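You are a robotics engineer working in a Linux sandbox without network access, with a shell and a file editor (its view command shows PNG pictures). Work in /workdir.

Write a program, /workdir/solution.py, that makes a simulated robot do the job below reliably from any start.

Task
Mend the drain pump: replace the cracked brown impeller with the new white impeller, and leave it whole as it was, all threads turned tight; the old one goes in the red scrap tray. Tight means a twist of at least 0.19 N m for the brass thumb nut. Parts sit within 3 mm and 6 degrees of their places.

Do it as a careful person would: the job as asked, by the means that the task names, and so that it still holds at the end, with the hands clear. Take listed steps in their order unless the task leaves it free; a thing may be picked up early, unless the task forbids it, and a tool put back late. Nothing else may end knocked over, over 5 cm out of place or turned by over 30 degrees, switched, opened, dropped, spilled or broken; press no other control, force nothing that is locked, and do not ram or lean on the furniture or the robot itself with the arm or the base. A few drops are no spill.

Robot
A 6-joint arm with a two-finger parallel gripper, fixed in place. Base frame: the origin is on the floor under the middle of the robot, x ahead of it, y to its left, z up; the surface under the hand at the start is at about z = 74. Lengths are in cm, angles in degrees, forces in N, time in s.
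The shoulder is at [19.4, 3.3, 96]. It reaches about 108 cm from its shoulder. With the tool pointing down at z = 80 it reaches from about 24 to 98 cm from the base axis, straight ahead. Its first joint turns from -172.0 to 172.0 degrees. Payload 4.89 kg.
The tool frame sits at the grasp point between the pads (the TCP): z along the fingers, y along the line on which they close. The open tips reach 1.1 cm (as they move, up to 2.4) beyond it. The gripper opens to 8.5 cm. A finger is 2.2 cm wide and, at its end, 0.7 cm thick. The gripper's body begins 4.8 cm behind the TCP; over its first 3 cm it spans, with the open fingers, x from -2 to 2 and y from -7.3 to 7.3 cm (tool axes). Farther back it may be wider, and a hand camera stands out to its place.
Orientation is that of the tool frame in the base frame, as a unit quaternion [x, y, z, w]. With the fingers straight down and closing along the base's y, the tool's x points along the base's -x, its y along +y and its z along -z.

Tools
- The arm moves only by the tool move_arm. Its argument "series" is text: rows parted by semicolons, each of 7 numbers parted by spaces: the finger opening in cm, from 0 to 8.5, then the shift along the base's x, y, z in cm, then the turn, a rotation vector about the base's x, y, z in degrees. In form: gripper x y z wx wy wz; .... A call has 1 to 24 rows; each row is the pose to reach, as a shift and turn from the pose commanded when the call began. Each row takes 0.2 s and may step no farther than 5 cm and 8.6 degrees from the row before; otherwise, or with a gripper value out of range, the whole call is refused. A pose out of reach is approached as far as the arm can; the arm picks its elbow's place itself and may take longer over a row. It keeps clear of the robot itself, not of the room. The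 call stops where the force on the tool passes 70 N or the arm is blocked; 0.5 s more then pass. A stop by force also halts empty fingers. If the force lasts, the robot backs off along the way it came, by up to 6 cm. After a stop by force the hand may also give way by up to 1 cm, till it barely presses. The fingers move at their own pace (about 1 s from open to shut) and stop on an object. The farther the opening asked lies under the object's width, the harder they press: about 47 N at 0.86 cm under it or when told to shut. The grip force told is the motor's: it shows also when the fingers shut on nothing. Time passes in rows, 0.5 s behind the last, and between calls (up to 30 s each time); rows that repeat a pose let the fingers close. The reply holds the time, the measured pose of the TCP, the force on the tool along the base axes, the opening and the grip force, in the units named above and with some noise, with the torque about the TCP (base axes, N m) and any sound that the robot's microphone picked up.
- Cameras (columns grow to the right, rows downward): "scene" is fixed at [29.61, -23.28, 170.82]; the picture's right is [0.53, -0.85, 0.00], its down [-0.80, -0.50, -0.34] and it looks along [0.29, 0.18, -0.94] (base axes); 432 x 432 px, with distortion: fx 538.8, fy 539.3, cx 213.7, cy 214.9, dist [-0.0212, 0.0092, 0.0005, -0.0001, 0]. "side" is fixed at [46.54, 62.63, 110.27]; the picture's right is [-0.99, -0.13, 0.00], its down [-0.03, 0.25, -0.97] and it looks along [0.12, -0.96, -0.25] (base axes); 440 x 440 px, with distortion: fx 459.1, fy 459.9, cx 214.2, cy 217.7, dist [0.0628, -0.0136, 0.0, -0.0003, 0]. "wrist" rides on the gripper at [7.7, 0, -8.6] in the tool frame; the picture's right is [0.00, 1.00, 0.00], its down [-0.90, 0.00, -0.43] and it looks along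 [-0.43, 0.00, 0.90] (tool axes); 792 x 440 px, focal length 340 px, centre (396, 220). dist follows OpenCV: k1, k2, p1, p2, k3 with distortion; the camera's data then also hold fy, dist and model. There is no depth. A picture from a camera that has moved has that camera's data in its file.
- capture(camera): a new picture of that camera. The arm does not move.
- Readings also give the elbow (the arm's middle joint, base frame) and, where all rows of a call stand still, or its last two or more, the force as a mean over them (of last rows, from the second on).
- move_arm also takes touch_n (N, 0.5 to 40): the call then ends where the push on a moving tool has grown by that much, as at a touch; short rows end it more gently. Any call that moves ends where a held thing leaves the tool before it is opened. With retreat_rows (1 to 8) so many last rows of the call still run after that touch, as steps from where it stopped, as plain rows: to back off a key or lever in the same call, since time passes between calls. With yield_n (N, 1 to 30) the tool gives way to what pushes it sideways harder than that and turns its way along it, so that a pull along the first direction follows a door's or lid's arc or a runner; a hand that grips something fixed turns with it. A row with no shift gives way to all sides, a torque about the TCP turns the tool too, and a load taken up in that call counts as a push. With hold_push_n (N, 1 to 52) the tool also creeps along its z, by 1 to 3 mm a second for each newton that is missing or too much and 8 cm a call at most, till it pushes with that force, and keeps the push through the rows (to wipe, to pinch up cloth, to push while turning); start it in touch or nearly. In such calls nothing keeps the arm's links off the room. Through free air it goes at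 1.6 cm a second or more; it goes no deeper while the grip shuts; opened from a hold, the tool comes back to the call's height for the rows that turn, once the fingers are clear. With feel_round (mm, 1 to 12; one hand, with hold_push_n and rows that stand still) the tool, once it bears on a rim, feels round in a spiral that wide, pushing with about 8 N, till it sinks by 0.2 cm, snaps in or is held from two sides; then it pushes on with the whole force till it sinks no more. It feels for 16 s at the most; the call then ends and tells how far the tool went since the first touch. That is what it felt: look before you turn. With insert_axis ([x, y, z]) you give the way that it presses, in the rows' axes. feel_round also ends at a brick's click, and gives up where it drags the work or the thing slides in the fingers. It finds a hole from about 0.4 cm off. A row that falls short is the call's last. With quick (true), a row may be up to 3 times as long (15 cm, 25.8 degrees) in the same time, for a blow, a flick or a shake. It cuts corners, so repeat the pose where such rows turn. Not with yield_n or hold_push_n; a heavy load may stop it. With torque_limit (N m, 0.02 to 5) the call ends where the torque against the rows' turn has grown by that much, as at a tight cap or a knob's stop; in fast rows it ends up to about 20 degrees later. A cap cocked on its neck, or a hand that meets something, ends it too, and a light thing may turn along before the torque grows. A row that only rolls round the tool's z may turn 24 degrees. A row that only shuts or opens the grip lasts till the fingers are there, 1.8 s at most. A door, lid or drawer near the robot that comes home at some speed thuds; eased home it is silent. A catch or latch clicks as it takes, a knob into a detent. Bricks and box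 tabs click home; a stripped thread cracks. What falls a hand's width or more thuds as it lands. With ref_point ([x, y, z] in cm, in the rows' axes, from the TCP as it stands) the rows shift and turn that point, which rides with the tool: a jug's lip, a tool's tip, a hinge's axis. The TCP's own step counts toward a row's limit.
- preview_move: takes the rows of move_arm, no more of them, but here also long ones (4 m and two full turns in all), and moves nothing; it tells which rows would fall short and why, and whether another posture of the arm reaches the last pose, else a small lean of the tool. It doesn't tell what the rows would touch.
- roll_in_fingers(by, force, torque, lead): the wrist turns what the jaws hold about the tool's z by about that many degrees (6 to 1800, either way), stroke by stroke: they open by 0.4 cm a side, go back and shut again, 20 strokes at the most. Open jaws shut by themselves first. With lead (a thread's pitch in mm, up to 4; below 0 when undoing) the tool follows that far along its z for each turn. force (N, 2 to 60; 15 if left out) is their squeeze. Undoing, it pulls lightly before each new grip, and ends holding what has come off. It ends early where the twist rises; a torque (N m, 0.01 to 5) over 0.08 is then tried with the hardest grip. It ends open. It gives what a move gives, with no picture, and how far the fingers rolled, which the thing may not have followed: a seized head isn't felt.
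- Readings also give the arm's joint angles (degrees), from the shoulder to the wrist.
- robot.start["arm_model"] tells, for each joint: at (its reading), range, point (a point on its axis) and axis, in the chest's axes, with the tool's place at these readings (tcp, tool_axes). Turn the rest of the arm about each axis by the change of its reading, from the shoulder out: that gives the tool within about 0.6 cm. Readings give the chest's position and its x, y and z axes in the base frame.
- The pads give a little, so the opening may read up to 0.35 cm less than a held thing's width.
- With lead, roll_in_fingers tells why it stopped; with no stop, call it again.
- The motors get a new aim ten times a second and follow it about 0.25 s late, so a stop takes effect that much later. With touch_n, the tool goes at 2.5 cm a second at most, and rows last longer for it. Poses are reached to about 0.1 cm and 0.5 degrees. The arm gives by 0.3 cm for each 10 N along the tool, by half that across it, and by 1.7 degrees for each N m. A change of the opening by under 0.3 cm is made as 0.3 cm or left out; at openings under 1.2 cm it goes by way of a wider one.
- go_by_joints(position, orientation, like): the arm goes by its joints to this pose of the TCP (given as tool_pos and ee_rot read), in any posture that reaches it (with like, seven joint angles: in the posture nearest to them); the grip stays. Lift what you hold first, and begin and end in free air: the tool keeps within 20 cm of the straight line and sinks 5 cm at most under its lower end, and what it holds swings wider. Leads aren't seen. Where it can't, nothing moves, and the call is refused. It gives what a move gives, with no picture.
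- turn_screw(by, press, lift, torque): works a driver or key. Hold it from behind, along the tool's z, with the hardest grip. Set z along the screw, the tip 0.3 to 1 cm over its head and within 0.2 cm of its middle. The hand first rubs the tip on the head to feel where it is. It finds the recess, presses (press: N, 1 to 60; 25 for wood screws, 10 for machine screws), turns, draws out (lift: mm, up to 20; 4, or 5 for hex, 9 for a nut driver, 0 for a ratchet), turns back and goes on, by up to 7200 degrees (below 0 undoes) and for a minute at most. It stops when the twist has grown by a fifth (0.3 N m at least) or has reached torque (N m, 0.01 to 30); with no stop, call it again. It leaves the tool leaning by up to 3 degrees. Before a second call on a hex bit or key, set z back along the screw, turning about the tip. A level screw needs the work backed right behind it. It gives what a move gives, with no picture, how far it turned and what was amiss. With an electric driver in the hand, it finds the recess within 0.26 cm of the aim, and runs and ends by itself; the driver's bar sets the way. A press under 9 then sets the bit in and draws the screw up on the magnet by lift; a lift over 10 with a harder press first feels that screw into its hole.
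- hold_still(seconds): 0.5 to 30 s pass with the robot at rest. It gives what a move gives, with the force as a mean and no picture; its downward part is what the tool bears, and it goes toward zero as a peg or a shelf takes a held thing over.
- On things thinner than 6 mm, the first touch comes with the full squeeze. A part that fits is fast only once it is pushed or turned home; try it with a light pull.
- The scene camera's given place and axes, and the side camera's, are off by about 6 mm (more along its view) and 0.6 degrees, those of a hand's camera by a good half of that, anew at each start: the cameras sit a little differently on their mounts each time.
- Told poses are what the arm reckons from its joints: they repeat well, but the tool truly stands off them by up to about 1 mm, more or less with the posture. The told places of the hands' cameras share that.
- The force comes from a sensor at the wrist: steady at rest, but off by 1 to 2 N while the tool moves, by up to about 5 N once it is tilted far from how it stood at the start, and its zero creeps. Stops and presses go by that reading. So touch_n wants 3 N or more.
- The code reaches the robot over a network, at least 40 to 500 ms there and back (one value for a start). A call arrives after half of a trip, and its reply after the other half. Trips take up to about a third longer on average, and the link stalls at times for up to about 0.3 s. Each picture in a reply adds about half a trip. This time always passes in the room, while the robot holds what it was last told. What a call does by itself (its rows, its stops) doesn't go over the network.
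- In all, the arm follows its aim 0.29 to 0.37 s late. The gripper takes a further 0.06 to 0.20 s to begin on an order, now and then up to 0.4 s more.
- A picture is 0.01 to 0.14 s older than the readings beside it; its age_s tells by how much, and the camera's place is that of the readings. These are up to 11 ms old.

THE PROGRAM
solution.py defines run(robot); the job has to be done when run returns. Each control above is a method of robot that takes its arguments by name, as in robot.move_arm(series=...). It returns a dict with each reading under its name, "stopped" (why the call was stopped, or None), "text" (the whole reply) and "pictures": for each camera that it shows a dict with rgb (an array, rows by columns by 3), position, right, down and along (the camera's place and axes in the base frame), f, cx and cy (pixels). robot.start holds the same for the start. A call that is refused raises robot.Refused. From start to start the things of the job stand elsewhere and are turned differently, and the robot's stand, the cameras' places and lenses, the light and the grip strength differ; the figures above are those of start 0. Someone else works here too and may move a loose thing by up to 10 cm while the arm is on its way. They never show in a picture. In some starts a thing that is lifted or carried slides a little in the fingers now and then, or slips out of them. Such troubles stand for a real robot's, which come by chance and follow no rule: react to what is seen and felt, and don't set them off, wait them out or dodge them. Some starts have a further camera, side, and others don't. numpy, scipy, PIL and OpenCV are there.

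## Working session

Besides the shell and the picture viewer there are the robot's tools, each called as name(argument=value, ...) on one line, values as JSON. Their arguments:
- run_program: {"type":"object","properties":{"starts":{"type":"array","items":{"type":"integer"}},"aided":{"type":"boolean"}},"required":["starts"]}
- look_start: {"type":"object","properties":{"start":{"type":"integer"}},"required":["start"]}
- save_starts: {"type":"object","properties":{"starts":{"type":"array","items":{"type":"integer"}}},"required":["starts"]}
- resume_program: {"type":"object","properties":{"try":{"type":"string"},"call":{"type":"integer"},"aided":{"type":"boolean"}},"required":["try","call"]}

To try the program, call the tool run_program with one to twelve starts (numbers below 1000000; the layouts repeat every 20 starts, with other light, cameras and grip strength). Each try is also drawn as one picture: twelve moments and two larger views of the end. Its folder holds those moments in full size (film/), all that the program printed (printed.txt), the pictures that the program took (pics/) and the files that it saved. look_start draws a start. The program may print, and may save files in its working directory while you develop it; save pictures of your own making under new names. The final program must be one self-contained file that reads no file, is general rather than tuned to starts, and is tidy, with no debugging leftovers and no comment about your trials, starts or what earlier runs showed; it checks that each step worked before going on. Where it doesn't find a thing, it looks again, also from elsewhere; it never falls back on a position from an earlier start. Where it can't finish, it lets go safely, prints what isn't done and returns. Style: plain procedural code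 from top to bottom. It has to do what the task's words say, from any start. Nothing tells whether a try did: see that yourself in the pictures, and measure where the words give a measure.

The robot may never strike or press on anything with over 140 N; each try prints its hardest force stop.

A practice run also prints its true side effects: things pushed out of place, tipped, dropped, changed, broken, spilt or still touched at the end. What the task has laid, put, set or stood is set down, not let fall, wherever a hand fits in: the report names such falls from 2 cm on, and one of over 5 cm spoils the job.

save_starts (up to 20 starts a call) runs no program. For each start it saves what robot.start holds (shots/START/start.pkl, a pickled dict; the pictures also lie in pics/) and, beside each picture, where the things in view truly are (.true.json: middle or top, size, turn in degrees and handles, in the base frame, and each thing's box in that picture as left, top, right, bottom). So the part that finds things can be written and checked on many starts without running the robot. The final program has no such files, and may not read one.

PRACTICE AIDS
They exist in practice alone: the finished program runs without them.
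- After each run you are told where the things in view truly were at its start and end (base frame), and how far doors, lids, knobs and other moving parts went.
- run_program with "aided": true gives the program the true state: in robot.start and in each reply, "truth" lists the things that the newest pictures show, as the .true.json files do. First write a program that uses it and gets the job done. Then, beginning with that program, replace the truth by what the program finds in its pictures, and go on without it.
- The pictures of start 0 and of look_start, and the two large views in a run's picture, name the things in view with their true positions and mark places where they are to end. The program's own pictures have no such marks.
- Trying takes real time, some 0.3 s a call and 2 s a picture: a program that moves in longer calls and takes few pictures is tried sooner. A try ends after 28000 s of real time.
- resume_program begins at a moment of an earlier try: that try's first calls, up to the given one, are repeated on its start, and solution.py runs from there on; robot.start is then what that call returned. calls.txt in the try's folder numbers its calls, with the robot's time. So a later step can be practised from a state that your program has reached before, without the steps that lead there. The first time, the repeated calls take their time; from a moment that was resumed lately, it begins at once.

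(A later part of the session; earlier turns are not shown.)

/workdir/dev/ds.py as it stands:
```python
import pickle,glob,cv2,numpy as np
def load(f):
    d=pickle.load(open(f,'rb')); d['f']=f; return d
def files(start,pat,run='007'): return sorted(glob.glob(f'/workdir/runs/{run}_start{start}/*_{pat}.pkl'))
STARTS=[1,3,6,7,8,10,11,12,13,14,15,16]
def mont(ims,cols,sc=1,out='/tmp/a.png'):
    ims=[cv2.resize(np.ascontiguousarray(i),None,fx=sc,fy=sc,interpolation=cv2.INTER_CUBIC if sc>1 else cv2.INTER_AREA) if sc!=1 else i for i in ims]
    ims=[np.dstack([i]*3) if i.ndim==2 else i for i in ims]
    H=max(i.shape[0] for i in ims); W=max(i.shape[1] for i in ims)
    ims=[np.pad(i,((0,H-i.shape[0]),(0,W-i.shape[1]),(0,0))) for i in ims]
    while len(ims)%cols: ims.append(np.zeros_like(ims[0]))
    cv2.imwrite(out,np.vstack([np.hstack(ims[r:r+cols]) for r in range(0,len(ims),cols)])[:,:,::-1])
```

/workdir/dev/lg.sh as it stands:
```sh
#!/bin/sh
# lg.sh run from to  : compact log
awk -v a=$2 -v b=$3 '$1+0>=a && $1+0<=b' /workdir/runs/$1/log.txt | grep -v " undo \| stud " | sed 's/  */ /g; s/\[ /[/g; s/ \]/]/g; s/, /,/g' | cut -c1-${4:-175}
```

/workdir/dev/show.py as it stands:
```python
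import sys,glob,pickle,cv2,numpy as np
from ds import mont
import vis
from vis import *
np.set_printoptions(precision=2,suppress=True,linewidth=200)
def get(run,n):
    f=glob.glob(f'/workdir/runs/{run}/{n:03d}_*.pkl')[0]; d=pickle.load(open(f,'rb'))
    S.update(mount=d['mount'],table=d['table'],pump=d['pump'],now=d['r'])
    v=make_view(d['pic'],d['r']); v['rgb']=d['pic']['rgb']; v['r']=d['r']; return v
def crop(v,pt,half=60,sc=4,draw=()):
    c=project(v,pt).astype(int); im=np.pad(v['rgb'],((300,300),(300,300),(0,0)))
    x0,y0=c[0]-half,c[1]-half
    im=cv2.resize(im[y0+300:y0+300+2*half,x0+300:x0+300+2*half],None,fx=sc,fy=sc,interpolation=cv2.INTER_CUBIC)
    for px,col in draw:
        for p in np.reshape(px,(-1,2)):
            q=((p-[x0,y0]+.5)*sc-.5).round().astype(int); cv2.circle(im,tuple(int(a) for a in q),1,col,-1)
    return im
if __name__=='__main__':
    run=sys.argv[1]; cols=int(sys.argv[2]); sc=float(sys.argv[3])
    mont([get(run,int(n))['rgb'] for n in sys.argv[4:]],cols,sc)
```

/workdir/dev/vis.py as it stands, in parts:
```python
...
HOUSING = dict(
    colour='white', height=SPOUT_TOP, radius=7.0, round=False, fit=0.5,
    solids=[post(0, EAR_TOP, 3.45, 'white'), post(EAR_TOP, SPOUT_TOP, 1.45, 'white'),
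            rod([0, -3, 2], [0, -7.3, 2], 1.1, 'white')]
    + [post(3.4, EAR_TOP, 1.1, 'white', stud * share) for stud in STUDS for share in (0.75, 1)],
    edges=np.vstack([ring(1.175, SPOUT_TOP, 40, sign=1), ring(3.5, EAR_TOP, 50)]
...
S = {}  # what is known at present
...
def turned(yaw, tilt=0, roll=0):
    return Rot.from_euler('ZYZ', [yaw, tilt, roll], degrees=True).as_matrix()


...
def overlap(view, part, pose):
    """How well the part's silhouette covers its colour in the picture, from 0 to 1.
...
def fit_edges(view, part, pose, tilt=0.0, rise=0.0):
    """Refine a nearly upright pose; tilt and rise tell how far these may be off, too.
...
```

```bash
cd /workdir/runs && for s in 20 25 26 27; do echo == $s; grep -n "MISCHIEF" 015_start$s/log.txt | cut -c1-120; done; grep -n "MISCHIEF housing" -A60 015_start20/log.txt | sed 's/  */ /g' | cut -c1-190 | head -70
```

```text
== 20
38: 256.0   MISCHIEF nut  | [52.05, -24.29, 90.55] F[-0.7, -0.1, -1.1] g2.4/44.4 j-150
98: 545.9    MISCHIEF new impeller  | [64.68, -23.99, 93.59] F[0.5, 0.1, -1.1] g1.19/45.5 j-35
143: 746.5    MISCHIEF strainer  | [55.29, -19.26, 89.9] F[-0.1, 0.3, 0.1] g5.21/16.3 j-36
197: 949.8    MISCHIEF housing  | [42.37, -5.04, 90.49] F[0.0, 0.2, -1.5] g3.0/45.9 j-29
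== 25
52: 338.6   MISCHIEF nut  | [51.24, -30.07, 90.56] F[0.7, 0.6, -0.5] g2.39/30.0 j-142
78: 439.5   MISCHIEF strainer  | [55.49, -14.95, 89.94] F[-0.3, 0.2, -0.1] g5.24/17.8 j-32
== 26
37: 234.5   MISCHIEF nut  | [60.69, 20.18, 90.37] F[0.3, 0.2, -0.4] g2.4/39.1 j-152
103: 533.5   MISCHIEF old impeller  | [63.77, 22.2, 93.51] F[0.0, -0.1, 0.0] g1.2/39.4 j-36
== 27
22: 134.6   MISCHIEF nut  | [62.56, 14.55, 90.4] F[0.4, -0.1, -0.4] g2.57/32.4 j-44
49: 255.4   MISCHIEF nut  | [57.7, 29.58, 90.43] F[0.2, -0.1, -0.7] g2.57/32.6 j-145
197: 949.8 MISCHIEF housing | [42.37, -5.04, 90.49] F[0.0, 0.2, -1.5] g3.0/45.9 j-29
198- 958.5 <carry r=False | [42.49, -5.04, 98.05] F[0.3, -0.2, -0.6] g1.49/0.0 j-29
199- 958.5 <offer r=False pose=P([42.48 -5.03 74.09] t0 y-90.1) | [42.49, -5.04, 98.05] F[0.3, -0.2, -0.6] g1.49/0.0 j-29
200- 963.5 lowfit share=0.15 d=[-0.02 -0.39 0. ] n=93 | [42.48, -5.03, 91.56] F[-0.4, -0.1, 0.6] g5.0/0.0 j-29
201- 963.5 look share=0.15 overlap=0.21 | [42.48, -5.03, 91.56] F[-0.4, -0.1, 0.6] g5.0/0.0 j-29
202- 963.5 <study r=True pose=P([48.8 -4.68 74.09] t0 y143.1) | [42.48, -5.03, 91.56] F[-0.4, -0.1, 0.6] g5.0/0.0 j-29
203- 975.3 <take r=True pose=P([48.76 -4.69 74.09] t0 y143.2) | [48.8, -4.69, 80.91] F[0.1, 0.8, 0.7] g2.97/45.6 j102
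204- 984.2 <carry r=True | [55.55, -25.01, 91.63] F[0.0, -0.4, -0.4] g2.97/45.9 j-41
205- 990.6 offer share=0.65 slide=0.15 tilt=0.00 off=[ 0.02 0.01 -6.86] | [55.45, -25.05, 91.57] F[0.3, 0.4, -0.8] g2.97/45.9 j-40
206- 998.9 offer share=0.63 slide=0.22 tilt=0.00 off=[ 0.06 -0.02 -6.84] | [55.46, -25.05, 89.2] F[0.0, 0.1, -1.3] g2.97/45.5 j-41
207-1005.5 offer share=0.64 slide=0.21 tilt=0.00 off=[ 0.05 -0.01 -6.81] | [55.47, -25.05, 89.15] F[-0.1, -0.2, -0.6] g2.97/46.0 j-41
208-1008.9 <offer r=True pose=P([48.76 -4.69 74.09] t0 y143.2) | [55.47, -25.03, 89.11] F[0.1, -0.1, -1.3] g2.97/45.9 j-41
209-1010.6 sink short=1.60 shift=[0. 0. 0.] | [55.46, -25.02, 88.51] F[0.2, 0.0, -0.8] g2.97/46.2 j-41 STOP
210-1013.7 sink short=0.01 shift=[0. 0. 0.] | [55.48, -25.0, 86.92] F[0.0, -0.1, 0.8] g2.97/45.8 j-41 STOP
211-1016.8 seated share=0.56 off=[0.01 0.04 0. ] | [55.43, -25.04, 91.93] F[0.1, 0.7, 0.2] g5.0/0.0 j-41
212-1016.8 <install r=None pose=P([ 55.5 -25.04 80.09] t0 y-90.0) | [55.43, -25.04, 91.93] F[0.1, 0.7, 0.2] g5.0/0.0 j-41
213-1016.8 >screw_on a=(nut) | [55.43, -25.04, 91.93] F[0.1, 0.7, 0.2] g5.0/0.0 j-41
214-1019.1 look share=1.00 overlap=0.88 | [44.4, -39.07, 91.59] F[0.0, 0.4, -0.1] g4.48/0.1 j-60
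215-1019.1 <study r=True pose=P([ 44.63 -39.05 74.09] t0 y-90.3) | [44.4, -39.07, 91.59] F[0.0, 0.4, -0.1] g4.48/0.1 j-60
216-1035.8 <take r=True pose=P([ 44.64 -39.08 74.09] t0 y-90.3) | [44.63, -39.11, 76.79] F[0.0, 0.3, -0.2] g2.4/44.0 j-60
217-1044.0 <carry r=True | [60.56, -25.12, 90.69] F[-0.1, -0.1, -0.6] g2.4/44.3 j-165
218-1045.9 offer share=1.00 slide=0.22 tilt=0.75 off=[-0.01 0.03 -2.7 ] | [60.64, -25.06, 90.74] F[-0.1, -0.2, -1.0] g2.4/44.7 j-165
219-1050.2 offer share=1.00 slide=0.23 tilt=0.51 off=[-0.03 -0.01 -2.68] | [60.59, -25.09, 88.28] F[0.3, -0.4, -0.6] g2.4/44.5 j-165
220-1051.5 offer share=1.00 slide=0.27 tilt=0.51 off=[ 0.03 0.03 -2.69] | [60.6, -25.02, 88.26] F[-0.1, -0.2, -0.7] g2.4/44.0 j-165
221-1053.0 <offer r=True pose=P([ 44.64 -39.08 74.09] t0 y-90.3) | [60.56, -25.1, 88.32] F[0.0, 0.3, -0.1] g2.4/44.5 j-165
222-1055.2 sink short=-0.04 shift=[0. 0. 0.] | [60.6, -25.04, 87.38] F[-0.1, 0.5, 0.3] g2.4/45.1 j-165 STOP
223-1059.3 started | [60.58, -25.03, 87.29] F[-1.2, 1.0, 4.5] g2.4/45.0 j165
224-1061.0 EARLY stopped in row 5: the force on the tool changed by as much as was asked; the commanded pose now lies on the row's line, as far along as the tool got f=4 | [60.58, -25.03, 87
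225-1061.0 <start_thread r=True pose=P([ 44.64 -39.08 74.09] t0 y-90.3) | [60.58, -25.03, 87.29] F[-0.4, 0.2, -0.7] g2.4/44.8 j165 STOP
226-1070.6 do turned=330 | [60.59, -25.05, 87.11] F[-0.6, -0.4, 3.1] g2.57/38.7 j160
227-1080.2 do turned=655.70 | [60.59, -25.04, 87.02] F[0.0, 0.1, 0.0] g2.59/41.4 j160
228-1090.2 do turned=981.10 | [60.58, -25.04, 86.97] F[-0.2, 0.2, 0.2] g2.4/44.7 j160
229-1099.7 do turned=1306.00 | [60.62, -25.06, 86.83] F[-0.1, 0.3, 0.5] g2.4/44.1 j160
230-1109.4 do turned=1630.90 | [60.49, -25.04, 86.83] F[-0.3, -0.6, 0.2] g2.4/41.5 j160
231-1119.7 do turned=1955.70 | [60.59, -24.99, 86.71] F[0.6, 0.4, 0.1] g2.4/41.0 j74 STOP
232-1127.9 tight twists=(0.16,0.16,0.22,0.32,0.27,0.34,0.31,0.36) | [60.63, -24.99, 86.71] F[-0.2, 0.7, 0.0] g2.4/41.0 j105
233-1130.8 <screw_on r=None pose=P([ 60.6 -25.04 84.09] t0 y-90.0) | [60.61, -25.0, 91.18] F[0.0, 0.4, -0.5] g3.51/0.0 j106
234-1130.8 >screw_on a=(nut) | [60.61, -25.0, 91.18] F[0.0, 0.4, -0.5] g3.51/0.0 j106
235-1136.5 look share=1.00 overlap=0.89 | [44.46, -46.03, 91.53] F[0.5, -0.1, -0.1] g4.51/0.1 j-63
236-1136.5 <study r=True pose=P([ 44.43 -46.07 74.09] t0 y0.3) | [44.46, -46.03, 91.53] F[0.5, -0.1, -0.1] g4.51/0.1 j-63
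237-1152.6 <take r=True pose=P([ 44.47 -46.07 74.09] t0 y0.3) | [44.42, -46.13, 76.71] F[-0.2, 0.1, 0.5] g2.51/37.0 j-63
238-1160.3 <carry r=True | [53.32, -20.4, 90.7] F[0.3, 0.0, -0.5] g2.51/37.1 j-165
239-1166.5 offer share=1.00 slide=0.29 tilt=0.85 off=[-0. 0.02 -2.63] | [53.39, -20.37, 90.73] F[0.4, 0.1, 0.0] g2.51/36.9 j-165
240-1175.1 offer share=1.00 slide=0.27 tilt=0.73 off=[ 0.01 0.02 -2.59] | [53.39, -20.38, 88.18] F[0.0, 0.3, -0.7] g2.51/36.9 j-166
241-1179.5 offer share=1.00 slide=0.20 tilt=0.98 off=[ 0.01 -0.01 -2.6 ] | [53.34, -20.45, 88.2] F[0.2, 0.7, -0.2] g2.51/36.7 j-165
242-1179.5 <offer r=True pose=P([ 44.47 -46.07 74.09] t0 y0.3) | [53.34, -20.45, 88.2] F[0.2, 0.7, -0.2] g2.51/36.7 j-165
243-1182.0 sink short=0.01 shift=[0. 0. 0.] | [53.37, -20.42, 87.31] F[-0.4, 1.1, 0.5] g2.51/45.1 j-165 STOP
244-1186.1 started | [53.39, -20.43, 87.25] F[-0.4, 0.6, 5.5] g2.4/40.9 j165
245-1187.7 EARLY stopped in row 5: the force on the tool changed by as much as was asked; the commanded pose now lies on the row's line, as far along as the tool got f=4 | [53.39, -20.43, 87
246-1187.7 <start_thread r=True pose=P([ 44.47 -46.07 74.09] t0 y0.3) | [53.39, -20.43, 87.25] F[0.0, 0.2, -0.1] g2.4/41.1 j165 STOP
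247-1197.4 do turned=330 | [53.31, -20.4, 87.05] F[0.6, 0.7, -0.1] g2.57/39.2 j160
248-1206.9 do turned=654.80 | [53.31, -20.44, 86.99] F[0.1, 0.8, 0.3] g2.59/41.5 j160
249-1216.6 do turned=980.10 | [53.33, -20.39, 87.0] F[0.7, 0.5, 0.4] g2.51/38.2 j160
250-1226.1 do turned=1305.20 | [53.33, -20.39, 86.89] F[0.1, 0.5, -0.1] g2.4/44.9 j160
251-1236.1 do turned=1630.10 | [53.33, -20.42, 86.72] F[-0.4, 0.8, 0.1] g2.4/44.3 j160
252-1246.3 do turned=1955.30 | [53.32, -20.4, 86.69] F[0.6, 0.1, 0.0] g2.4/41.8 j13 STOP
253-1259.8 tight twists=(0.16,0.14,0.18,0.23,0.25,0.24,0.22,0.23,0.33,0.20,0.19,0.33,0.38) | [53.33, -20.4, 86.68] F[0.1, -0.2, -0.1] g2.4/42.0 j64
254-1262.6 <screw_on r=None pose=P([ 53.35 -20.41 84.09] t0 y-90.0) | [53.3, -20.38, 91.15] F[0.5, 0.8, -0.5] g3.51/0.2 j64
255-1262.6 >screw_on a=(nut) | [53.3, -20.38, 91.15] F[0.5, 0.8, -0.5] g3.51/0.2 j64
256-1267.1 look share=1.00 overlap=0.89 | [44.47, -53.09, 91.52] F[0.5, 0.7, -0.5] g4.51/0.0 j-66
257-1267.1 <study r=True pose=P([ 44.52 -53.1 74.09] t0 y-90.1) | [44.47, -53.09, 91.52] F[0.5, 0.7, -0.5] g4.51/0.0 j-66
```

```bash
cd /workdir/dev && python show.py 015_start20 2 1 93 94 100 101 && ls ../runs/015_start20/*.pkl | sed -n 90,104p
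```

```text
../runs/015_start20/090_935.pkl
../runs/015_start20/091_938.pkl
../runs/015_start20/092_947.pkl
../runs/015_start20/093_963.pkl
../runs/015_start20/094_969.pkl
../runs/015_start20/095_970.pkl
../runs/015_start20/096_973.pkl
../runs/015_start20/097_976.pkl
../runs/015_start20/098_990.pkl
../runs/015_start20/099_998.pkl
../runs/015_start20/100_1005.pkl
../runs/015_start20/101_1016.pkl
../runs/015_start20/102_1019.pkl
../runs/015_start20/103_1022.pkl
../runs/015_start20/104_1024.pkl
```

View /tmp/a.png

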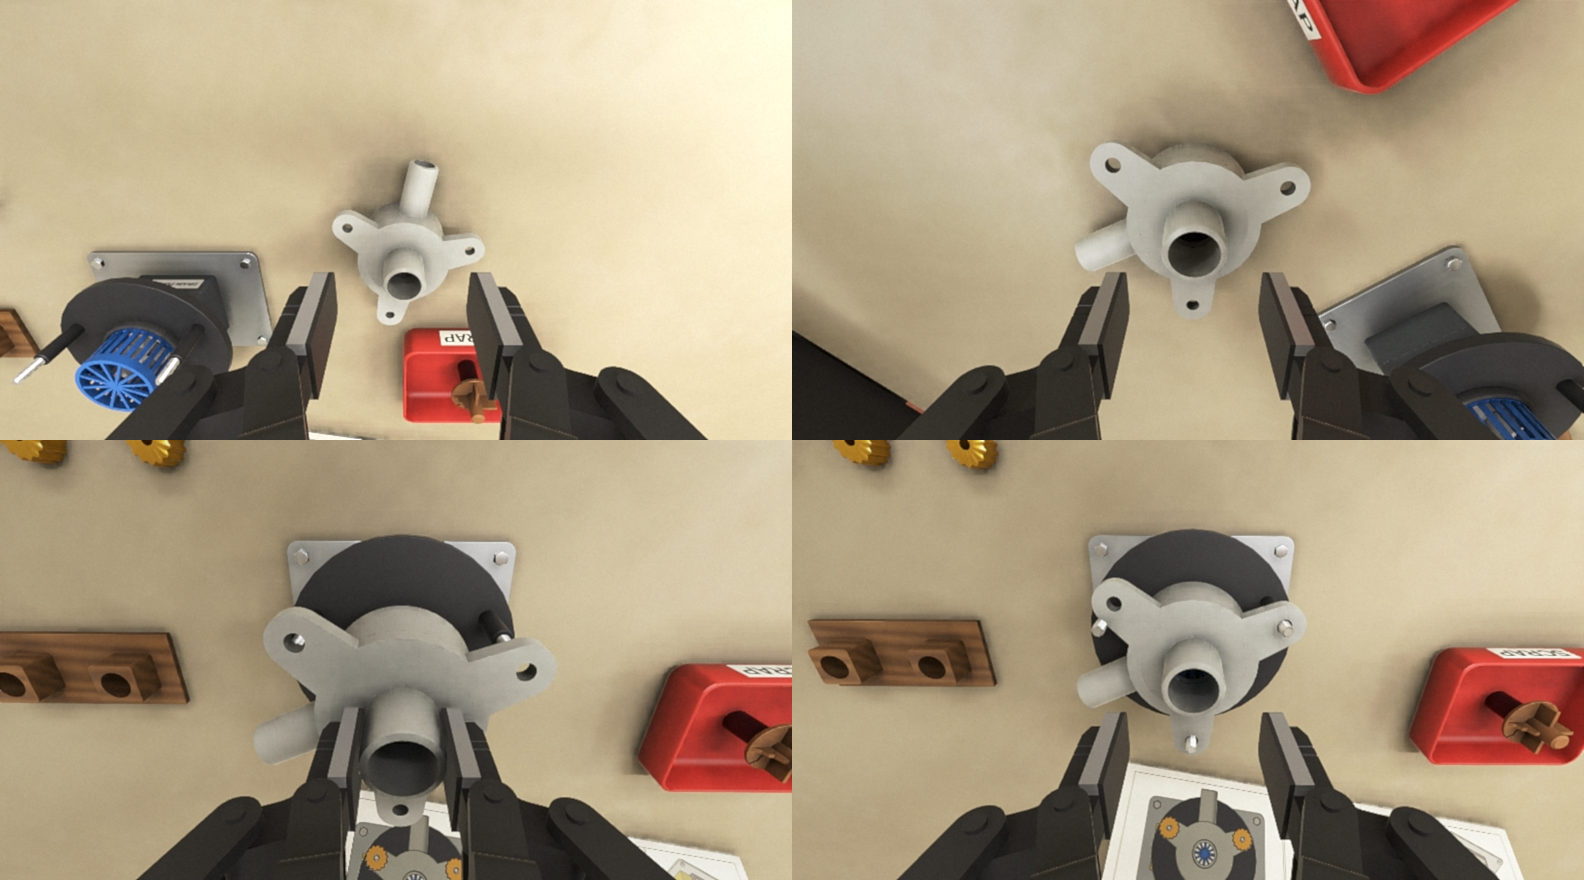

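```bash
cd /workdir/runs && for d in 013_* 015_*; do awk '/>install a=\(housing/{f=1} f&&/offer share|seated|look share/{printf "%s ", $3" "($2=="look"?$4:"")} /<install/{f=0}' $d/log.txt | sed 's/share=//g; s/overlap=/o/g'; echo " $d"; done
cd ../dev; cat > t20.py <<'EOF'
from show import *
for n,pose0 in ((93,None),(94,None),(101,'seat')):
    v=get('015_start20',n)
    if pose0:
        for yaw in (0,115,-115):
            p=(S['pump'][0],S['pump'][1]@turned(yaw)); f,sh=fit_edges(v,HOUSING,p); print(n,yaw,overlap(v,HOUSING,f),sh)
    else:
        for yaw in (143.1,143.1+115,143.1-115):
            p=(np.array([48.78,-4.68,S['table']]),turned(yaw)); f,sh=fit_edges(v,HOUSING,p); print(n,yaw,overlap(v,HOUSING,f),sh)
EOF
python t20.py
```

```text
0.86  0.83  0.82  0.71   013_start20
 013_start21
 013_start22
0.81  0.82  0.83  0.68   013_start23
0.77  0.77  0.78  0.70   013_start24
0.78  0.79  0.80  0.74   013_start25
0.82  0.80  0.79  0.73   013_start26
0.83  0.84  0.83  0.71   013_start27
0.86  0.85  0.84  0.69   013_start28
 013_start29
0.80  0.84  0.84  0.68   013_start30
0.78  0.78  0.76  0.72   013_start31
0.93 o0.87 0.15 o0.21 0.65  0.63  0.64  0.56   015_start20
0.89 o0.87 0.80  0.83  0.83  0.65   015_start21
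0.91 o0.87 0.82  0.80  0.81  0.78   015_start22
0.92 o0.86 0.80  0.83  0.82  0.69   015_start23
0.90 o0.87 0.81  0.81  0.82  0.71   015_start24
 015_start25
 015_start26
 015_start27
93 143.1 0.7440058829565277 0.7521739130434782
93 258.1 0.9048036465638148 0.9304347826086956
93 28.099999999999994 0.6894007229794713 0.6043478260869565
94 143.1 0.616237023212411 0.7136752136752137
94 258.1 0.8101564062214726 0.9102564102564102
94 28.099999999999994 0.5839034774207231 0.5042735042735043
101 0 0.6795710070967228 0.5641025641025641
101 115 0.8522407325588447 0.7307692307692307
101 -115 0.6366913599809848 0.44871794871794873
```

```bash
cd /workdir/dev && ./lg.sh 015_start25 435 560 200; echo; ./lg.sh 015_start26 530 680 200; echo; ./lg.sh 015_start27 250 330 200
```

```text
 437.0 <take r=True pose=P([55.55 -19.97 80.06] t0 y-90.0) | [55.48,-19.96,83.97] F[0.4,0.0,-0.2] g5.24/18.0 j-36
 437.0 >park a=(strainer) | [55.48,-19.96,83.97] F[0.4,0.0,-0.2] g5.24/18.0 j-36
 439.5 MISCHIEF strainer | [55.49,-14.95,89.94] F[-0.3,0.2,-0.1] g5.24/17.8 j-32
 446.7 <carry r=False | [55.5,-4.96,98.1] F[-0.1,-0.2,-0.6] g4.99/0.0 j-21
 448.4 lowfit share=0.18 d=[-0.06 -0.01 0.] n=34 | [55.54,-20.1,91.5] F[0.1,-0.6,-0.8] g6.79/0.2 j-37
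 448.4 look share=0.18 overlap=0.00 | [55.54,-20.1,91.5] F[0.1,-0.6,-0.8] g6.79/0.2 j-37
 448.4 <study r=False pose=P([55.55 -19.97 80.06] t0 y-90.0) | [55.54,-20.1,91.5] F[0.1,-0.6,-0.8] g6.79/0.2 j-37
 448.4 >search a=(strainer) | [55.54,-20.1,91.5] F[0.1,-0.6,-0.8] g6.79/0.2 j-37
 451.8 lowfit share=0.59 d=[-0.08 0.06 0.] n=35 | [55.58,-20.0,105.0] F[-0.3,-0.6,0.0] g8.49/0.0 j-14
 451.8 seen fits=((0.94,[60.58 -10.68 75.76])) | [55.58,-20.0,105.0] F[-0.3,-0.6,0.0] g8.49/0.0 j-14
 454.2 <search r=None pose=P([60.47 -10.63 74.06] t0 y0.0) | [60.56,-10.65,105.11] F[-0.1,-0.2,-0.3] g8.49/0.1 j-54
 458.1 lowfit share=0.58 d=[-0.06 -0.01 0.] n=37 | [60.44,-10.57,91.57] F[0.4,0.3,-0.9] g6.79/0.1 j95
 458.1 look share=0.58 overlap=0.82 | [60.44,-10.57,91.57] F[0.4,0.3,-0.9] g6.79/0.1 j95
 458.1 lowfit share=0.53 d=[0.02 0.16 0.] n=37 | [60.44,-10.57,91.57] F[0.4,0.3,-0.9] g6.79/0.1 j95
 458.1 <study r=True pose=P([60.24 -11.08 77.46] t180 y180.0) | [60.44,-10.57,91.57] F[0.4,0.3,-0.9] g6.79/0.1 j95
 458.1 >stand_up a=(strainer) | [60.44,-10.57,91.57] F[0.4,0.3,-0.9] g6.79/0.1 j95
 458.1 plan plan=(2.36,240,14,-58.00,1.10) | [60.44,-10.57,91.57] F[0.4,0.3,-0.9] g6.79/0.1 j95
 468.1 again score=0.88 shift=[0. -0.15 0.] | [60.95,-9.83,81.47] F[0.0,-1.4,0.0] g7.41/0.0 j102
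 471.9 reached short=[-0.02 -0.02 0.01] | [60.33,-11.06,76.66] F[0.0,-1.1,0.8] g7.41/0.1 j101
 496.2 release off=[-0.01 -0.02 -0.44] | [38.98,-19.38,77.08] F[0.3,-6.3,0.3] g5.24/17.7 j-62 STOP
 498.9 <stand_up r=None pose=P([39.5 -18.69 77.56] t108 y53.0) | [41.55,-15.96,79.76] F[0.4,-6.1,-1.0] g7.47/0.1 j-54
 503.9 lowfit share=0.14 d=[0.25 -0.1 0.] n=39 | [38.54,-20.04,91.55] F[-0.1,-0.7,-1.2] g8.53/0.0 j-21
 503.9 look share=0.14 overlap=0.11 | [38.54,-20.04,91.55] F[-0.1,-0.7,-1.2] g8.53/0.0 j-21
 503.9 <study r=True pose=P([35.62 -22.72 77.46] t180 y180.0) | [38.54,-20.04,91.55] F[-0.1,-0.7,-1.2] g8.53/0.0 j-21
 503.9 >stand_up a=(strainer) | [38.54,-20.04,91.55] F[-0.1,-0.7,-1.2] g8.53/0.0 j-21
 503.9 plan plan=(1.52,45,28,-58.00,1.06) | [38.54,-20.04,91.55] F[-0.1,-0.7,-1.2] g8.53/0.0 j-21
 515.7 again score=0.98 shift=[0. 0. 0.] | [33.7,-24.69,81.11] F[-0.5,2.7,-1.7] g7.44/0.0 j-128
 519.5 reached short=[-0.01 0.04 -0.02] | [35.29,-23.0,76.59] F[-0.1,2.3,-1.6] g7.44/0.1 j-125
 540.6 release off=[0.04 0.01 -0.1] | [39.05,-19.33,77.15] F[0.5,-6.2,0.3] g5.12/24.1 j-61 STOP
 543.2 <stand_up r=None pose=P([39.55 -18.63 76.86] t94 y53.0) | [41.54,-15.89,79.81] F[0.6,-6.3,-0.8] g7.41/0.1 j-54
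 548.3 look share=0.71 overlap=0.89 | [38.57,-19.99,91.54] F[-0.4,0.2,-1.0] g8.53/0.1 j-20
 548.3 lowfit share=0.25 d=[0.15 0.03 0.] n=41 | [38.57,-19.99,91.54] F[-0.4,0.2,-1.0] g8.53/0.1 j-20
 548.3 <study r=True pose=P([40.16 -18.86 76.63] t90 y-127.5) | [38.57,-19.99,91.54] F[-0.4,0.2,-1.0] g8.53/0.1 j-20
 548.3 >stand_up a=(strainer) | [38.57,-19.99,91.54] F[-0.4,0.2,-1.0] g8.53/0.1 j-20
 548.3 plan plan=(1.52,52.50,28,-58.00,1.10) | [38.57,-19.99,91.54] F[-0.4,0.2,-1.0] g8.53/0.1 j-20
 559.7 again score=0.98 shift=[0. 0. 0.] | [37.44,-22.45,81.82] F[0.0,2.7,-1.7] g7.41/0.0 j-128

 531.0 <take r=True pose=P([64.06 21.56 76.78] t0 y-45.0) | [64.1,21.56,84.27] F[0.4,-0.4,0.4] g1.2/39.5 j-37
 533.5 MISCHIEF old impeller | [63.77,22.2,93.51] F[0.0,-0.1,0.0] g1.2/39.4 j-36
 541.9 <carry r=False | [50.63,46.44,97.97] F[0.0,0.4,0.3] g0.0/33.0 j-11
 544.2 lowfit share=0.00 d=[0. 0. 0.] n=54 | [64.05,21.55,91.48] F[0.0,0.2,0.3] g3.0/0.0 j-37
 544.2 look share=0.00 overlap=0.00 | [64.05,21.55,91.48] F[0.0,0.2,0.3] g3.0/0.0 j-37
 544.2 <study r=False pose=P([64.06 21.56 76.78] t0 y-45.0) | [64.05,21.55,91.48] F[0.0,0.2,0.3] g3.0/0.0 j-37
 544.2 >search a=(old impeller) | [64.05,21.55,91.48] F[0.0,0.2,0.3] g3.0/0.0 j-37
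 547.8 seen fits=((0.83,[73. 29.08 75.79]),(0.49,[85.65 4.76 75.79]),(0.47,[79.07 12.13 77.03])) | [64.05,21.53,104.97] F[0.1,0.0,0.5] g8.52/0.0 j-12
 550.1 <search r=None pose=P([75.13 27.1 74.84] t72 y135.0) | [73.08,29.13,104.95] F[-0.5,0.2,0.5] g8.52/0.0 j-51
 552.2 look share=0.54 overlap=0.86 | [73.08,29.16,91.53] F[0.6,0.3,0.7] g8.52/0.1 j-11
 552.2 <study r=True pose=P([75.05 27.18 74.84] t72 y135.0) | [73.08,29.16,91.53] F[0.6,0.3,0.7] g8.52/0.1 j-11
 552.2 >stand_up a=(old impeller) | [73.08,29.16,91.53] F[0.6,0.3,0.7] g8.52/0.1 j-11
 552.2 plan plan=(27.66,-45.00,-28,-28,1.10) | [73.08,29.16,91.53] F[0.6,0.3,0.7] g8.52/0.1 j-11
 563.4 again score=0.83 shift=[0.07 0. 0.] | [74.69,27.55,81.27] F[0.3,0.2,0.2] g6.19/0.1 j46
 567.4 reached short=[0.18 -0.1 0.45] | [73.31,29.07,77.34] F[1.5,1.0,0.9] g6.19/0.1 j47 STOP
 589.3 release off=[-0.01 -0.01 0.53] | [51.99,9.97,77.42] F[0.7,0.3,1.9] g3.96/39.7 j-74 STOP
 592.0 <stand_up r=None pose=P([52.2 12.36 74.84] t72 y-94.8) | [52.15,12.34,81.83] F[0.0,0.0,0.2] g6.24/0.0 j-72
 596.5 lowfit share=0.40 d=[-0.48 0.13 0.] n=59 | [51.96,9.46,91.5] F[0.1,0.3,0.2] g8.52/0.0 j-17
 596.5 look share=0.40 overlap=0.77 | [51.96,9.46,91.5] F[0.1,0.3,0.2] g8.52/0.0 j-17
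 596.5 <study r=True pose=P([52. 12.54 74.84] t72 y-101.3) | [51.96,9.46,91.5] F[0.1,0.3,0.2] g8.52/0.0 j-17
 596.5 >stand_up a=(old impeller) | [51.96,9.46,91.5] F[0.1,0.3,0.2] g8.52/0.0 j-17
 596.5 plan plan=(0.56,78.75,14,-58.00,1.10) | [51.96,9.46,91.5] F[0.1,0.3,0.2] g8.52/0.0 j-17
 607.4 again score=0.87 shift=[0. 0.07 0.] | [51.08,7.84,81.87] F[-0.3,-0.3,0.4] g6.24/0.0 j-94
 611.4 reached short=[0.04 -0. -0.01] | [51.34,9.09,76.97] F[-0.2,0.2,0.1] g6.24/0.0 j-92
 634.7 release off=[-0.02 -0. -0.04] | [52.1,8.56,78.02] F[0.6,0.0,-0.4] g3.92/37.6 j34 STOP
 637.8 <stand_up r=None pose=P([51.96 9.47 73.98] t0 y0.0) | [52.82,4.33,80.63] F[0.4,0.2,-1.1] g6.17/0.1 j30
 643.9 look share=0.73 overlap=0.90 | [51.94,9.52,91.47] F[0.6,0.4,0.0] g2.95/0.1 j-50
 643.9 <study r=True pose=P([52.12 9.56 73.98] t0 y0.0) | [51.94,9.52,91.47] F[0.6,0.4,0.0] g2.95/0.1 j-50
 654.7 <take r=True pose=P([52.14 9.61 73.98] t0 y0.0) | [52.1,9.62,81.55] F[-0.7,-0.1,0.2] g1.2/39.4 j-50
 657.9 STOPPED stopped in row 4: the held thing left the tool; the commanded pose is now the measured one | [54.55,20.7,93.45] F[-0.1,0.0,0.6] g0.0/32.2 j-37 STOP
 657.9 HEARD thud | [54.55,20.7,93.45] F[-0.1,0.0,0.6] g0.0/32.2 j-37 STOP
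 660.0 <carry r=False | [54.57,20.72,93.46] F[0.0,-0.5,0.7] g0.0/32.1 j-37
 661.6 lowfit share=0.00 d=[0. 0. 0.] n=65 | [52.13,9.59,91.48] F[-0.2,0.0,0.6] g3.0/0.0 j-50
 661.6 look share=0.00 overlap=0.00 | [52.13,9.59,91.48] F[-0.2,0.0,0.6] g3.0/0.0 j-50
 661.6 <study r=False pose=P([52.14 9.61 73.98] t0 y0.0) | [52.13,9.59,91.48] F[-0.2,0.0,0.6] g3.0/0.0 j-50
 661.6 >search a=(old impeller) | [52.13,9.59,91.48] F[-0.2,0.0,0.6] g3.0/0.0 j-50
 665.4 seen fits=((0.84,[50.24 -6.04 75.79]),(0.46,[78. 10.96 77.03]),(0.56,[85.42 3.86 75.79]),(0.50,[51.9 -21.24 75.79])) | [52.17,9.61,104.93] F[-0.2,-0.2,0.2] g8.52/0.1 j-17
 667.6 <search r=None pose=P([47.5 -7.05 74.84] t72 y18.8) | [50.23,-6.05,104.97] F[0.4,0.6,-0.1] g8.52/0.1 j-57
 669.5 lowfit share=0.41 d=[-0.05 0.08 0.] n=68 | [50.28,-6.15,91.51] F[-0.6,0.3,1.3] g8.52/0.0 j-18
 669.5 look share=0.41 overlap=0.81 | [50.28,-6.15,91.51] F[-0.6,0.3,1.3] g8.52/0.0 j-18
 669.5 <study r=True pose=P([47.53 -7.21 74.84] t72 y20.6) | [50.28,-6.15,91.51] F[-0.6,0.3,1.3] g8.52/0.0 j-18
 669.5 >stand_up a=(old impeller) | [50.28,-6.15,91.51] F[-0.6,0.3,1.3] g8.52/0.0 j-18
 669.5 plan plan=(0.56,-159.38,14,-58.00,1.10) | [50.28,-6.15,91.51] F[-0.6,0.3,1.3] g8.52/0.0 j-18

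 252.9 <unscrew r=None pose=P([55.64 33.9 84.] t0 y-45.0) | [55.6,33.85,88.52] F[-0.2,-0.4,-1.0] g2.57/33.0 j-165
 252.9 >park a=(nut) | [55.6,33.85,88.52] F[-0.2,-0.4,-1.0] g2.57/33.0 j-165
 255.4 MISCHIEF nut | [57.7,29.58,90.43] F[0.2,-0.1,-0.7] g2.57/32.6 j-145
 264.9 <carry r=False | [67.49,9.55,98.04] F[-0.4,-0.4,-0.4] g1.57/0.1 j-49
 267.2 lowfit share=0.38 d=[0.01 0.25 0.] n=24 | [55.63,33.96,93.63] F[-0.4,-0.8,-0.5] g4.48/0.0 j37
 267.2 look share=0.38 overlap=0.00 | [55.63,33.96,93.63] F[-0.4,-0.8,-0.5] g4.48/0.0 j37
 267.2 <study r=False pose=P([55.64 33.9 84.] t0 y-45.0) | [55.63,33.96,93.63] F[-0.4,-0.8,-0.5] g4.48/0.0 j37
 267.2 >search a=(nut) | [55.63,33.96,93.63] F[-0.4,-0.8,-0.5] g4.48/0.0 j37
 271.1 seen fits=((0.63,[66.91 26.35 74.8]),(0.72,[62.93 17.65 75.22])) | [55.68,33.9,104.98] F[0.5,-0.2,0.0] g8.48/0.0 j-13
 278.2 <search r=None pose=P([63.63 17.59 75.22] t90 y170.8) | [62.92,17.66,105.06] F[-0.1,0.3,-0.2] g8.48/0.1 j-53
 280.2 look share=1.00 overlap=0.74 | [62.82,17.8,91.44] F[0.2,-0.1,-0.3] g8.48/0.1 j-13
 280.2 lowfit share=0.57 d=[0.03 0.19 0.] n=29 | [62.82,17.8,91.44] F[0.2,-0.1,-0.3] g8.48/0.1 j-13
 280.2 <study r=True pose=P([63.61 17.54 75.22] t90 y156.5) | [62.82,17.8,91.44] F[0.2,-0.1,-0.3] g8.48/0.1 j-13
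 280.2 >stand_up a=(nut) | [62.82,17.8,91.44] F[0.2,-0.1,-0.3] g8.48/0.1 j-13
 280.2 plan plan=(16.21,161.25,7,7,0.84) | [62.82,17.8,91.44] F[0.2,-0.1,-0.3] g8.48/0.1 j-13
 292.8 again score=0.83 shift=[-0.07 0. 0.] | [63.61,17.57,81.65] F[0.7,-0.5,0.0] g4.67/0.0 j-159
 296.7 reached short=[0.12 -0.06 1.11] | [63.07,17.68,77.8] F[-0.4,-0.2,0.7] g4.67/0.1 j-158 STOP
 302.5 <stand_up r=None pose=P([63.61 17.54 75.22] t90 y156.5) | [63.58,17.45,83.45] F[-0.2,-0.4,-0.7] g4.67/0.0 j-158
 308.3 look share=0.70 overlap=0.56 | [62.92,17.82,91.51] F[0.2,-0.6,-0.5] g8.53/0.0 j-13
 308.3 <study r=False pose=P([63.61 17.54 75.22] t90 y156.5) | [62.92,17.82,91.51] F[0.2,-0.6,-0.5] g8.53/0.0 j-13
 308.3 >search a=(nut) | [62.92,17.82,91.51] F[0.2,-0.6,-0.5] g8.53/0.0 j-13
 311.2 seen fits=() | [63.68,17.51,104.9] F[0.1,-0.4,-0.3] g8.53/0.0 j-13
 319.9 on_pump score=0.00 pose=P([51.23 23.17 79.23] t15 y0.0) mid=[-9. -9. 0.] | [60.45,32.19,104.99] F[-0.4,-0.7,-0.9] g8.53/0.1 j-12
 321.8 seen fits=() | [57.63,17.94,104.98] F[0.2,-0.4,-0.5] g8.53/0.0 j-15
 323.7 seen fits=() | [68.98,29.38,104.99] F[-0.1,-0.4,-0.5] g8.53/0.0 j-11
 325.1 seen fits=() | [78.52,25.76,105.05] F[0.1,-0.5,-0.1] g8.53/0.0 j-10
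 328.0 seen fits=() | [67.52,44.89,104.98] F[0.2,-0.7,-0.1] g8.53/0.0 j-10
```

```bash
cd /workdir/dev && ./lg.sh 015_start25 560 640 200; echo; ./lg.sh 015_start26 669 730 200; ls ../runs/015_start25/*.pkl | sed -n 41,66p | tr '\n' ' ' | sed 's/..\/runs\/015_start25\///g'; python show.py 015_start27 2 1 29 30 31 32
```

```text
 563.7 reached short=[0.03 -0.06 -0.03] | [38.89,-20.61,77.41] F[-0.6,2.2,-1.7] g7.41/0.2 j-125
 570.8 STOPPED stopped in row 7: the held thing left the tool; the commanded pose is now the measured one | [38.97,-19.89,98.09] F[-0.5,-2.7,-0.5] g5.05/0.1 j-92 STOP
 570.8 HEARD thud | [38.97,-19.89,98.09] F[-0.5,-2.7,-0.5] g5.05/0.1 j-92 STOP
 572.9 <stand_up r=None pose=P([40.16 -18.86 76.63] t90 y-127.5) | [38.97,-19.89,98.08] F[-0.5,-2.7,0.1] g5.05/0.2 j-92
 575.8 lowfit share=0.00 d=[0. 0. 0.] n=43 | [39.07,-20.18,91.61] F[-0.2,0.3,-0.1] g8.53/0.1 j-20
 575.8 look share=0.00 overlap=0.00 | [39.07,-20.18,91.61] F[-0.2,0.3,-0.1] g8.53/0.1 j-20
 575.8 <study r=False pose=P([40.16 -18.86 76.63] t90 y-127.5) | [39.07,-20.18,91.61] F[-0.2,0.3,-0.1] g8.53/0.1 j-20
 575.8 >search a=(strainer) | [39.07,-20.18,91.61] F[-0.2,0.3,-0.1] g8.53/0.1 j-20
 578.8 seen fits=() | [40.21,-18.9,105.04] F[-0.1,-0.5,0.1] g8.53/0.0 j-20
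 587.8 on_pump score=0.00 pose=P([46.09 -28.97 78.42] t15 y0.0) mid=[-9. -9. 0.] | [55.58,-19.99,105.04] F[0.9,0.0,-0.5] g8.53/0.0 j-14
 589.6 seen fits=() | [43.45,-27.98,105.08] F[0.2,0.4,-0.6] g8.53/0.0 j-17
 591.5 seen fits=() | [59.64,-27.96,105.07] F[-0.1,0.1,-0.1] g8.53/0.0 j-12
 593.3 seen fits=() | [69.46,-39.93,105.03] F[-0.3,0.2,-0.7] g8.53/0.1 j-10
 595.6 seen fits=() | [69.54,-15.9,105.09] F[0.8,0.6,-0.2] g8.53/0.1 j-12
 597.8 seen fits=() | [59.5,1.99,105.03] F[0.3,-0.1,-0.5] g8.53/0.0 j-15
 599.9 seen fits=() | [39.53,-2.0,105.03] F[0.0,-0.1,0.0] g8.53/0.0 j-24
 603.6 seen fits=() | [39.52,-44.0,105.11] F[0.2,0.2,-1.0] g8.53/0.1 j-14
 605.9 seen fits=() | [30.39,-20.66,105.05] F[0.6,0.4,-0.3] g8.53/0.0 j-25
 607.4 seen fits=() | [40.18,-18.85,105.07] F[0.6,-0.5,-0.6] g8.53/0.0 j-20
 616.3 on_pump score=0.00 pose=P([46.09 -28.97 78.42] t15 y0.0) mid=[-9. -9. 0.] | [55.57,-19.95,105.01] F[-0.2,0.4,-0.1] g8.53/0.1 j-14
 618.1 seen fits=() | [43.51,-27.96,105.06] F[1.1,-0.3,-0.1] g8.53/0.1 j-17
 620.0 seen fits=() | [59.58,-27.92,105.07] F[0.4,0.5,-0.1] g8.53/0.0 j-12
 621.7 seen fits=() | [69.49,-40.05,105.09] F[0.1,0.1,0.5] g8.53/0.0 j-10
 624.0 seen fits=() | [69.59,-15.87,105.02] F[-0.6,0.0,-0.2] g8.53/0.1 j-11
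 626.1 seen fits=() | [59.38,1.99,105.08] F[0.2,0.3,-1.0] g8.53/0.1 j-15
 628.2 seen fits=() | [39.59,-1.99,105.04] F[0.2,0.0,-0.6] g8.53/0.2 j-24
 632.0 seen fits=() | [39.5,-44.06,105.07] F[0.6,-0.2,-0.6] g8.53/0.0 j-14
 634.5 seen fits=() | [30.4,-20.63,105.07] F[0.6,0.2,-1.2] g8.53/0.0 j-25

 669.5 lowfit share=0.41 d=[-0.05 0.08 0.] n=68 | [50.28,-6.15,91.51] F[-0.6,0.3,1.3] g8.52/0.0 j-18
 669.5 look share=0.41 overlap=0.81 | [50.28,-6.15,91.51] F[-0.6,0.3,1.3] g8.52/0.0 j-18
 669.5 <study r=True pose=P([47.53 -7.21 74.84] t72 y20.6) | [50.28,-6.15,91.51] F[-0.6,0.3,1.3] g8.52/0.0 j-18
 669.5 >stand_up a=(old impeller) | [50.28,-6.15,91.51] F[-0.6,0.3,1.3] g8.52/0.0 j-18
 669.5 plan plan=(0.56,-159.38,14,-58.00,1.10) | [50.28,-6.15,91.51] F[-0.6,0.3,1.3] g8.52/0.0 j-18
 682.5 again score=0.85 shift=[0.07 0.07 0.] | [52.07,-5.53,81.86] F[0.4,0.5,1.1] g6.24/0.0 j142
 686.4 reached short=[0.04 -0.02 0.02] | [51.01,-5.89,77.0] F[-0.1,-0.1,0.9] g6.24/0.1 j141
 690.9 STOPPED stopped in row 4: the held thing left the tool; the commanded pose is now the measured one | [51.02,-5.88,87.52] F[-0.3,0.1,0.4] g2.83/0.1 j141 STOP
 693.0 HEARD thud | [51.01,-5.88,87.51] F[-0.2,0.1,0.4] g2.83/0.0 j141
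 693.0 <stand_up r=None pose=P([47.53 -7.21 74.84] t72 y20.6) | [51.01,-5.88,87.51] F[-0.2,0.1,0.4] g2.83/0.0 j141
 699.0 lowfit share=0.00 d=[0. 0. 0.] n=70 | [50.27,-6.25,91.49] F[-0.1,0.4,0.4] g8.47/0.0 j-17
 699.0 look share=0.00 overlap=0.00 | [50.27,-6.25,91.49] F[-0.1,0.4,0.4] g8.47/0.0 j-17
 699.0 <study r=False pose=P([47.53 -7.21 74.84] t72 y20.6) | [50.27,-6.25,91.49] F[-0.1,0.4,0.4] g8.47/0.0 j-17
 699.0 >search a=(old impeller) | [50.27,-6.25,91.49] F[-0.1,0.4,0.4] g8.47/0.0 j-17
 702.0 seen fits=((0.49,[80.44 4.95 77.03]),(0.54,[85.39 4.28 75.79])) | [47.59,-7.2,105.05] F[0.3,0.0,0.8] g8.47/0.0 j-19
 711.8 on_pump score=0.00 pose=P([53.84 12.49 75.72] t15 y0.0) mid=[-9.35 -9. -1.32] | [63.95,21.55,104.94] F[-0.7,-0.4,0.1] g8.47/0.0 j-12
 713.6 seen fits=((0.57,[54.91 -25.19 75.79]),(0.49,[80.06 11.08 75.79]),(0.56,[85.46 4.01 75.79])) | [61.16,7.31,104.97] F[0.2,-0.2,0.7] g8.47/0.1 j-14
 715.6 seen fits=((0.49,[86.15 4.43 75.79]),(0.48,[80. 12.08 77.03])) | [72.5,18.68,105.0] F[-0.2,-0.7,0.1] g8.47/0.0 j-11
 717.2 seen fits=() | [81.28,15.81,105.02] F[-0.4,0.2,0.1] g8.47/0.0 j-10
 719.4 seen fits=((0.53,[86.28 4.88 75.79]),(0.48,[79.78 13.33 77.03])) | [71.11,34.18,104.95] F[-0.2,0.2,0.5] g8.47/0.1 j-10
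 721.6 seen fits=((0.55,[80.1 12.64 75.79])) | [51.28,39.89,105.01] F[0.3,-0.1,0.5] g8.47/0.0 j-13
 723.7 seen fits=() | [39.91,22.92,104.99] F[0.0,0.4,0.7] g8.47/0.0 j-19
 727.4 seen fits=((0.55,[86.02 3.82 75.79]),(0.53,[78.75 9.67 77.03])) | [69.62,-6.83,104.97] F[0.4,0.9,0.2] g8.47/0.1 j-12
 729.8 seen fits=((0.55,[80.48 11.36 75.79]),(0.54,[82.51 4.46 77.03])) | [45.61,3.16,104.99] F[0.3,0.0,0.4] g8.47/0.2 j-20
041_548.pkl 042_559.pkl 043_575.pkl 044_578.pkl 045_581.pkl 046_585.pkl 047_587.pkl 048_589.pkl 049_591.pkl 050_593.pkl 051_595.pkl 052_597.pkl 053_599.pkl 054_603.pkl 055_605.pkl 056_607.pkl 057_610.pkl 058_613.pkl 059_616.pkl 060_618.pkl 061_620.pkl 062_621.pkl 063_624.pkl 064_626.pkl 065_628.pkl 066_632.pkl 
```

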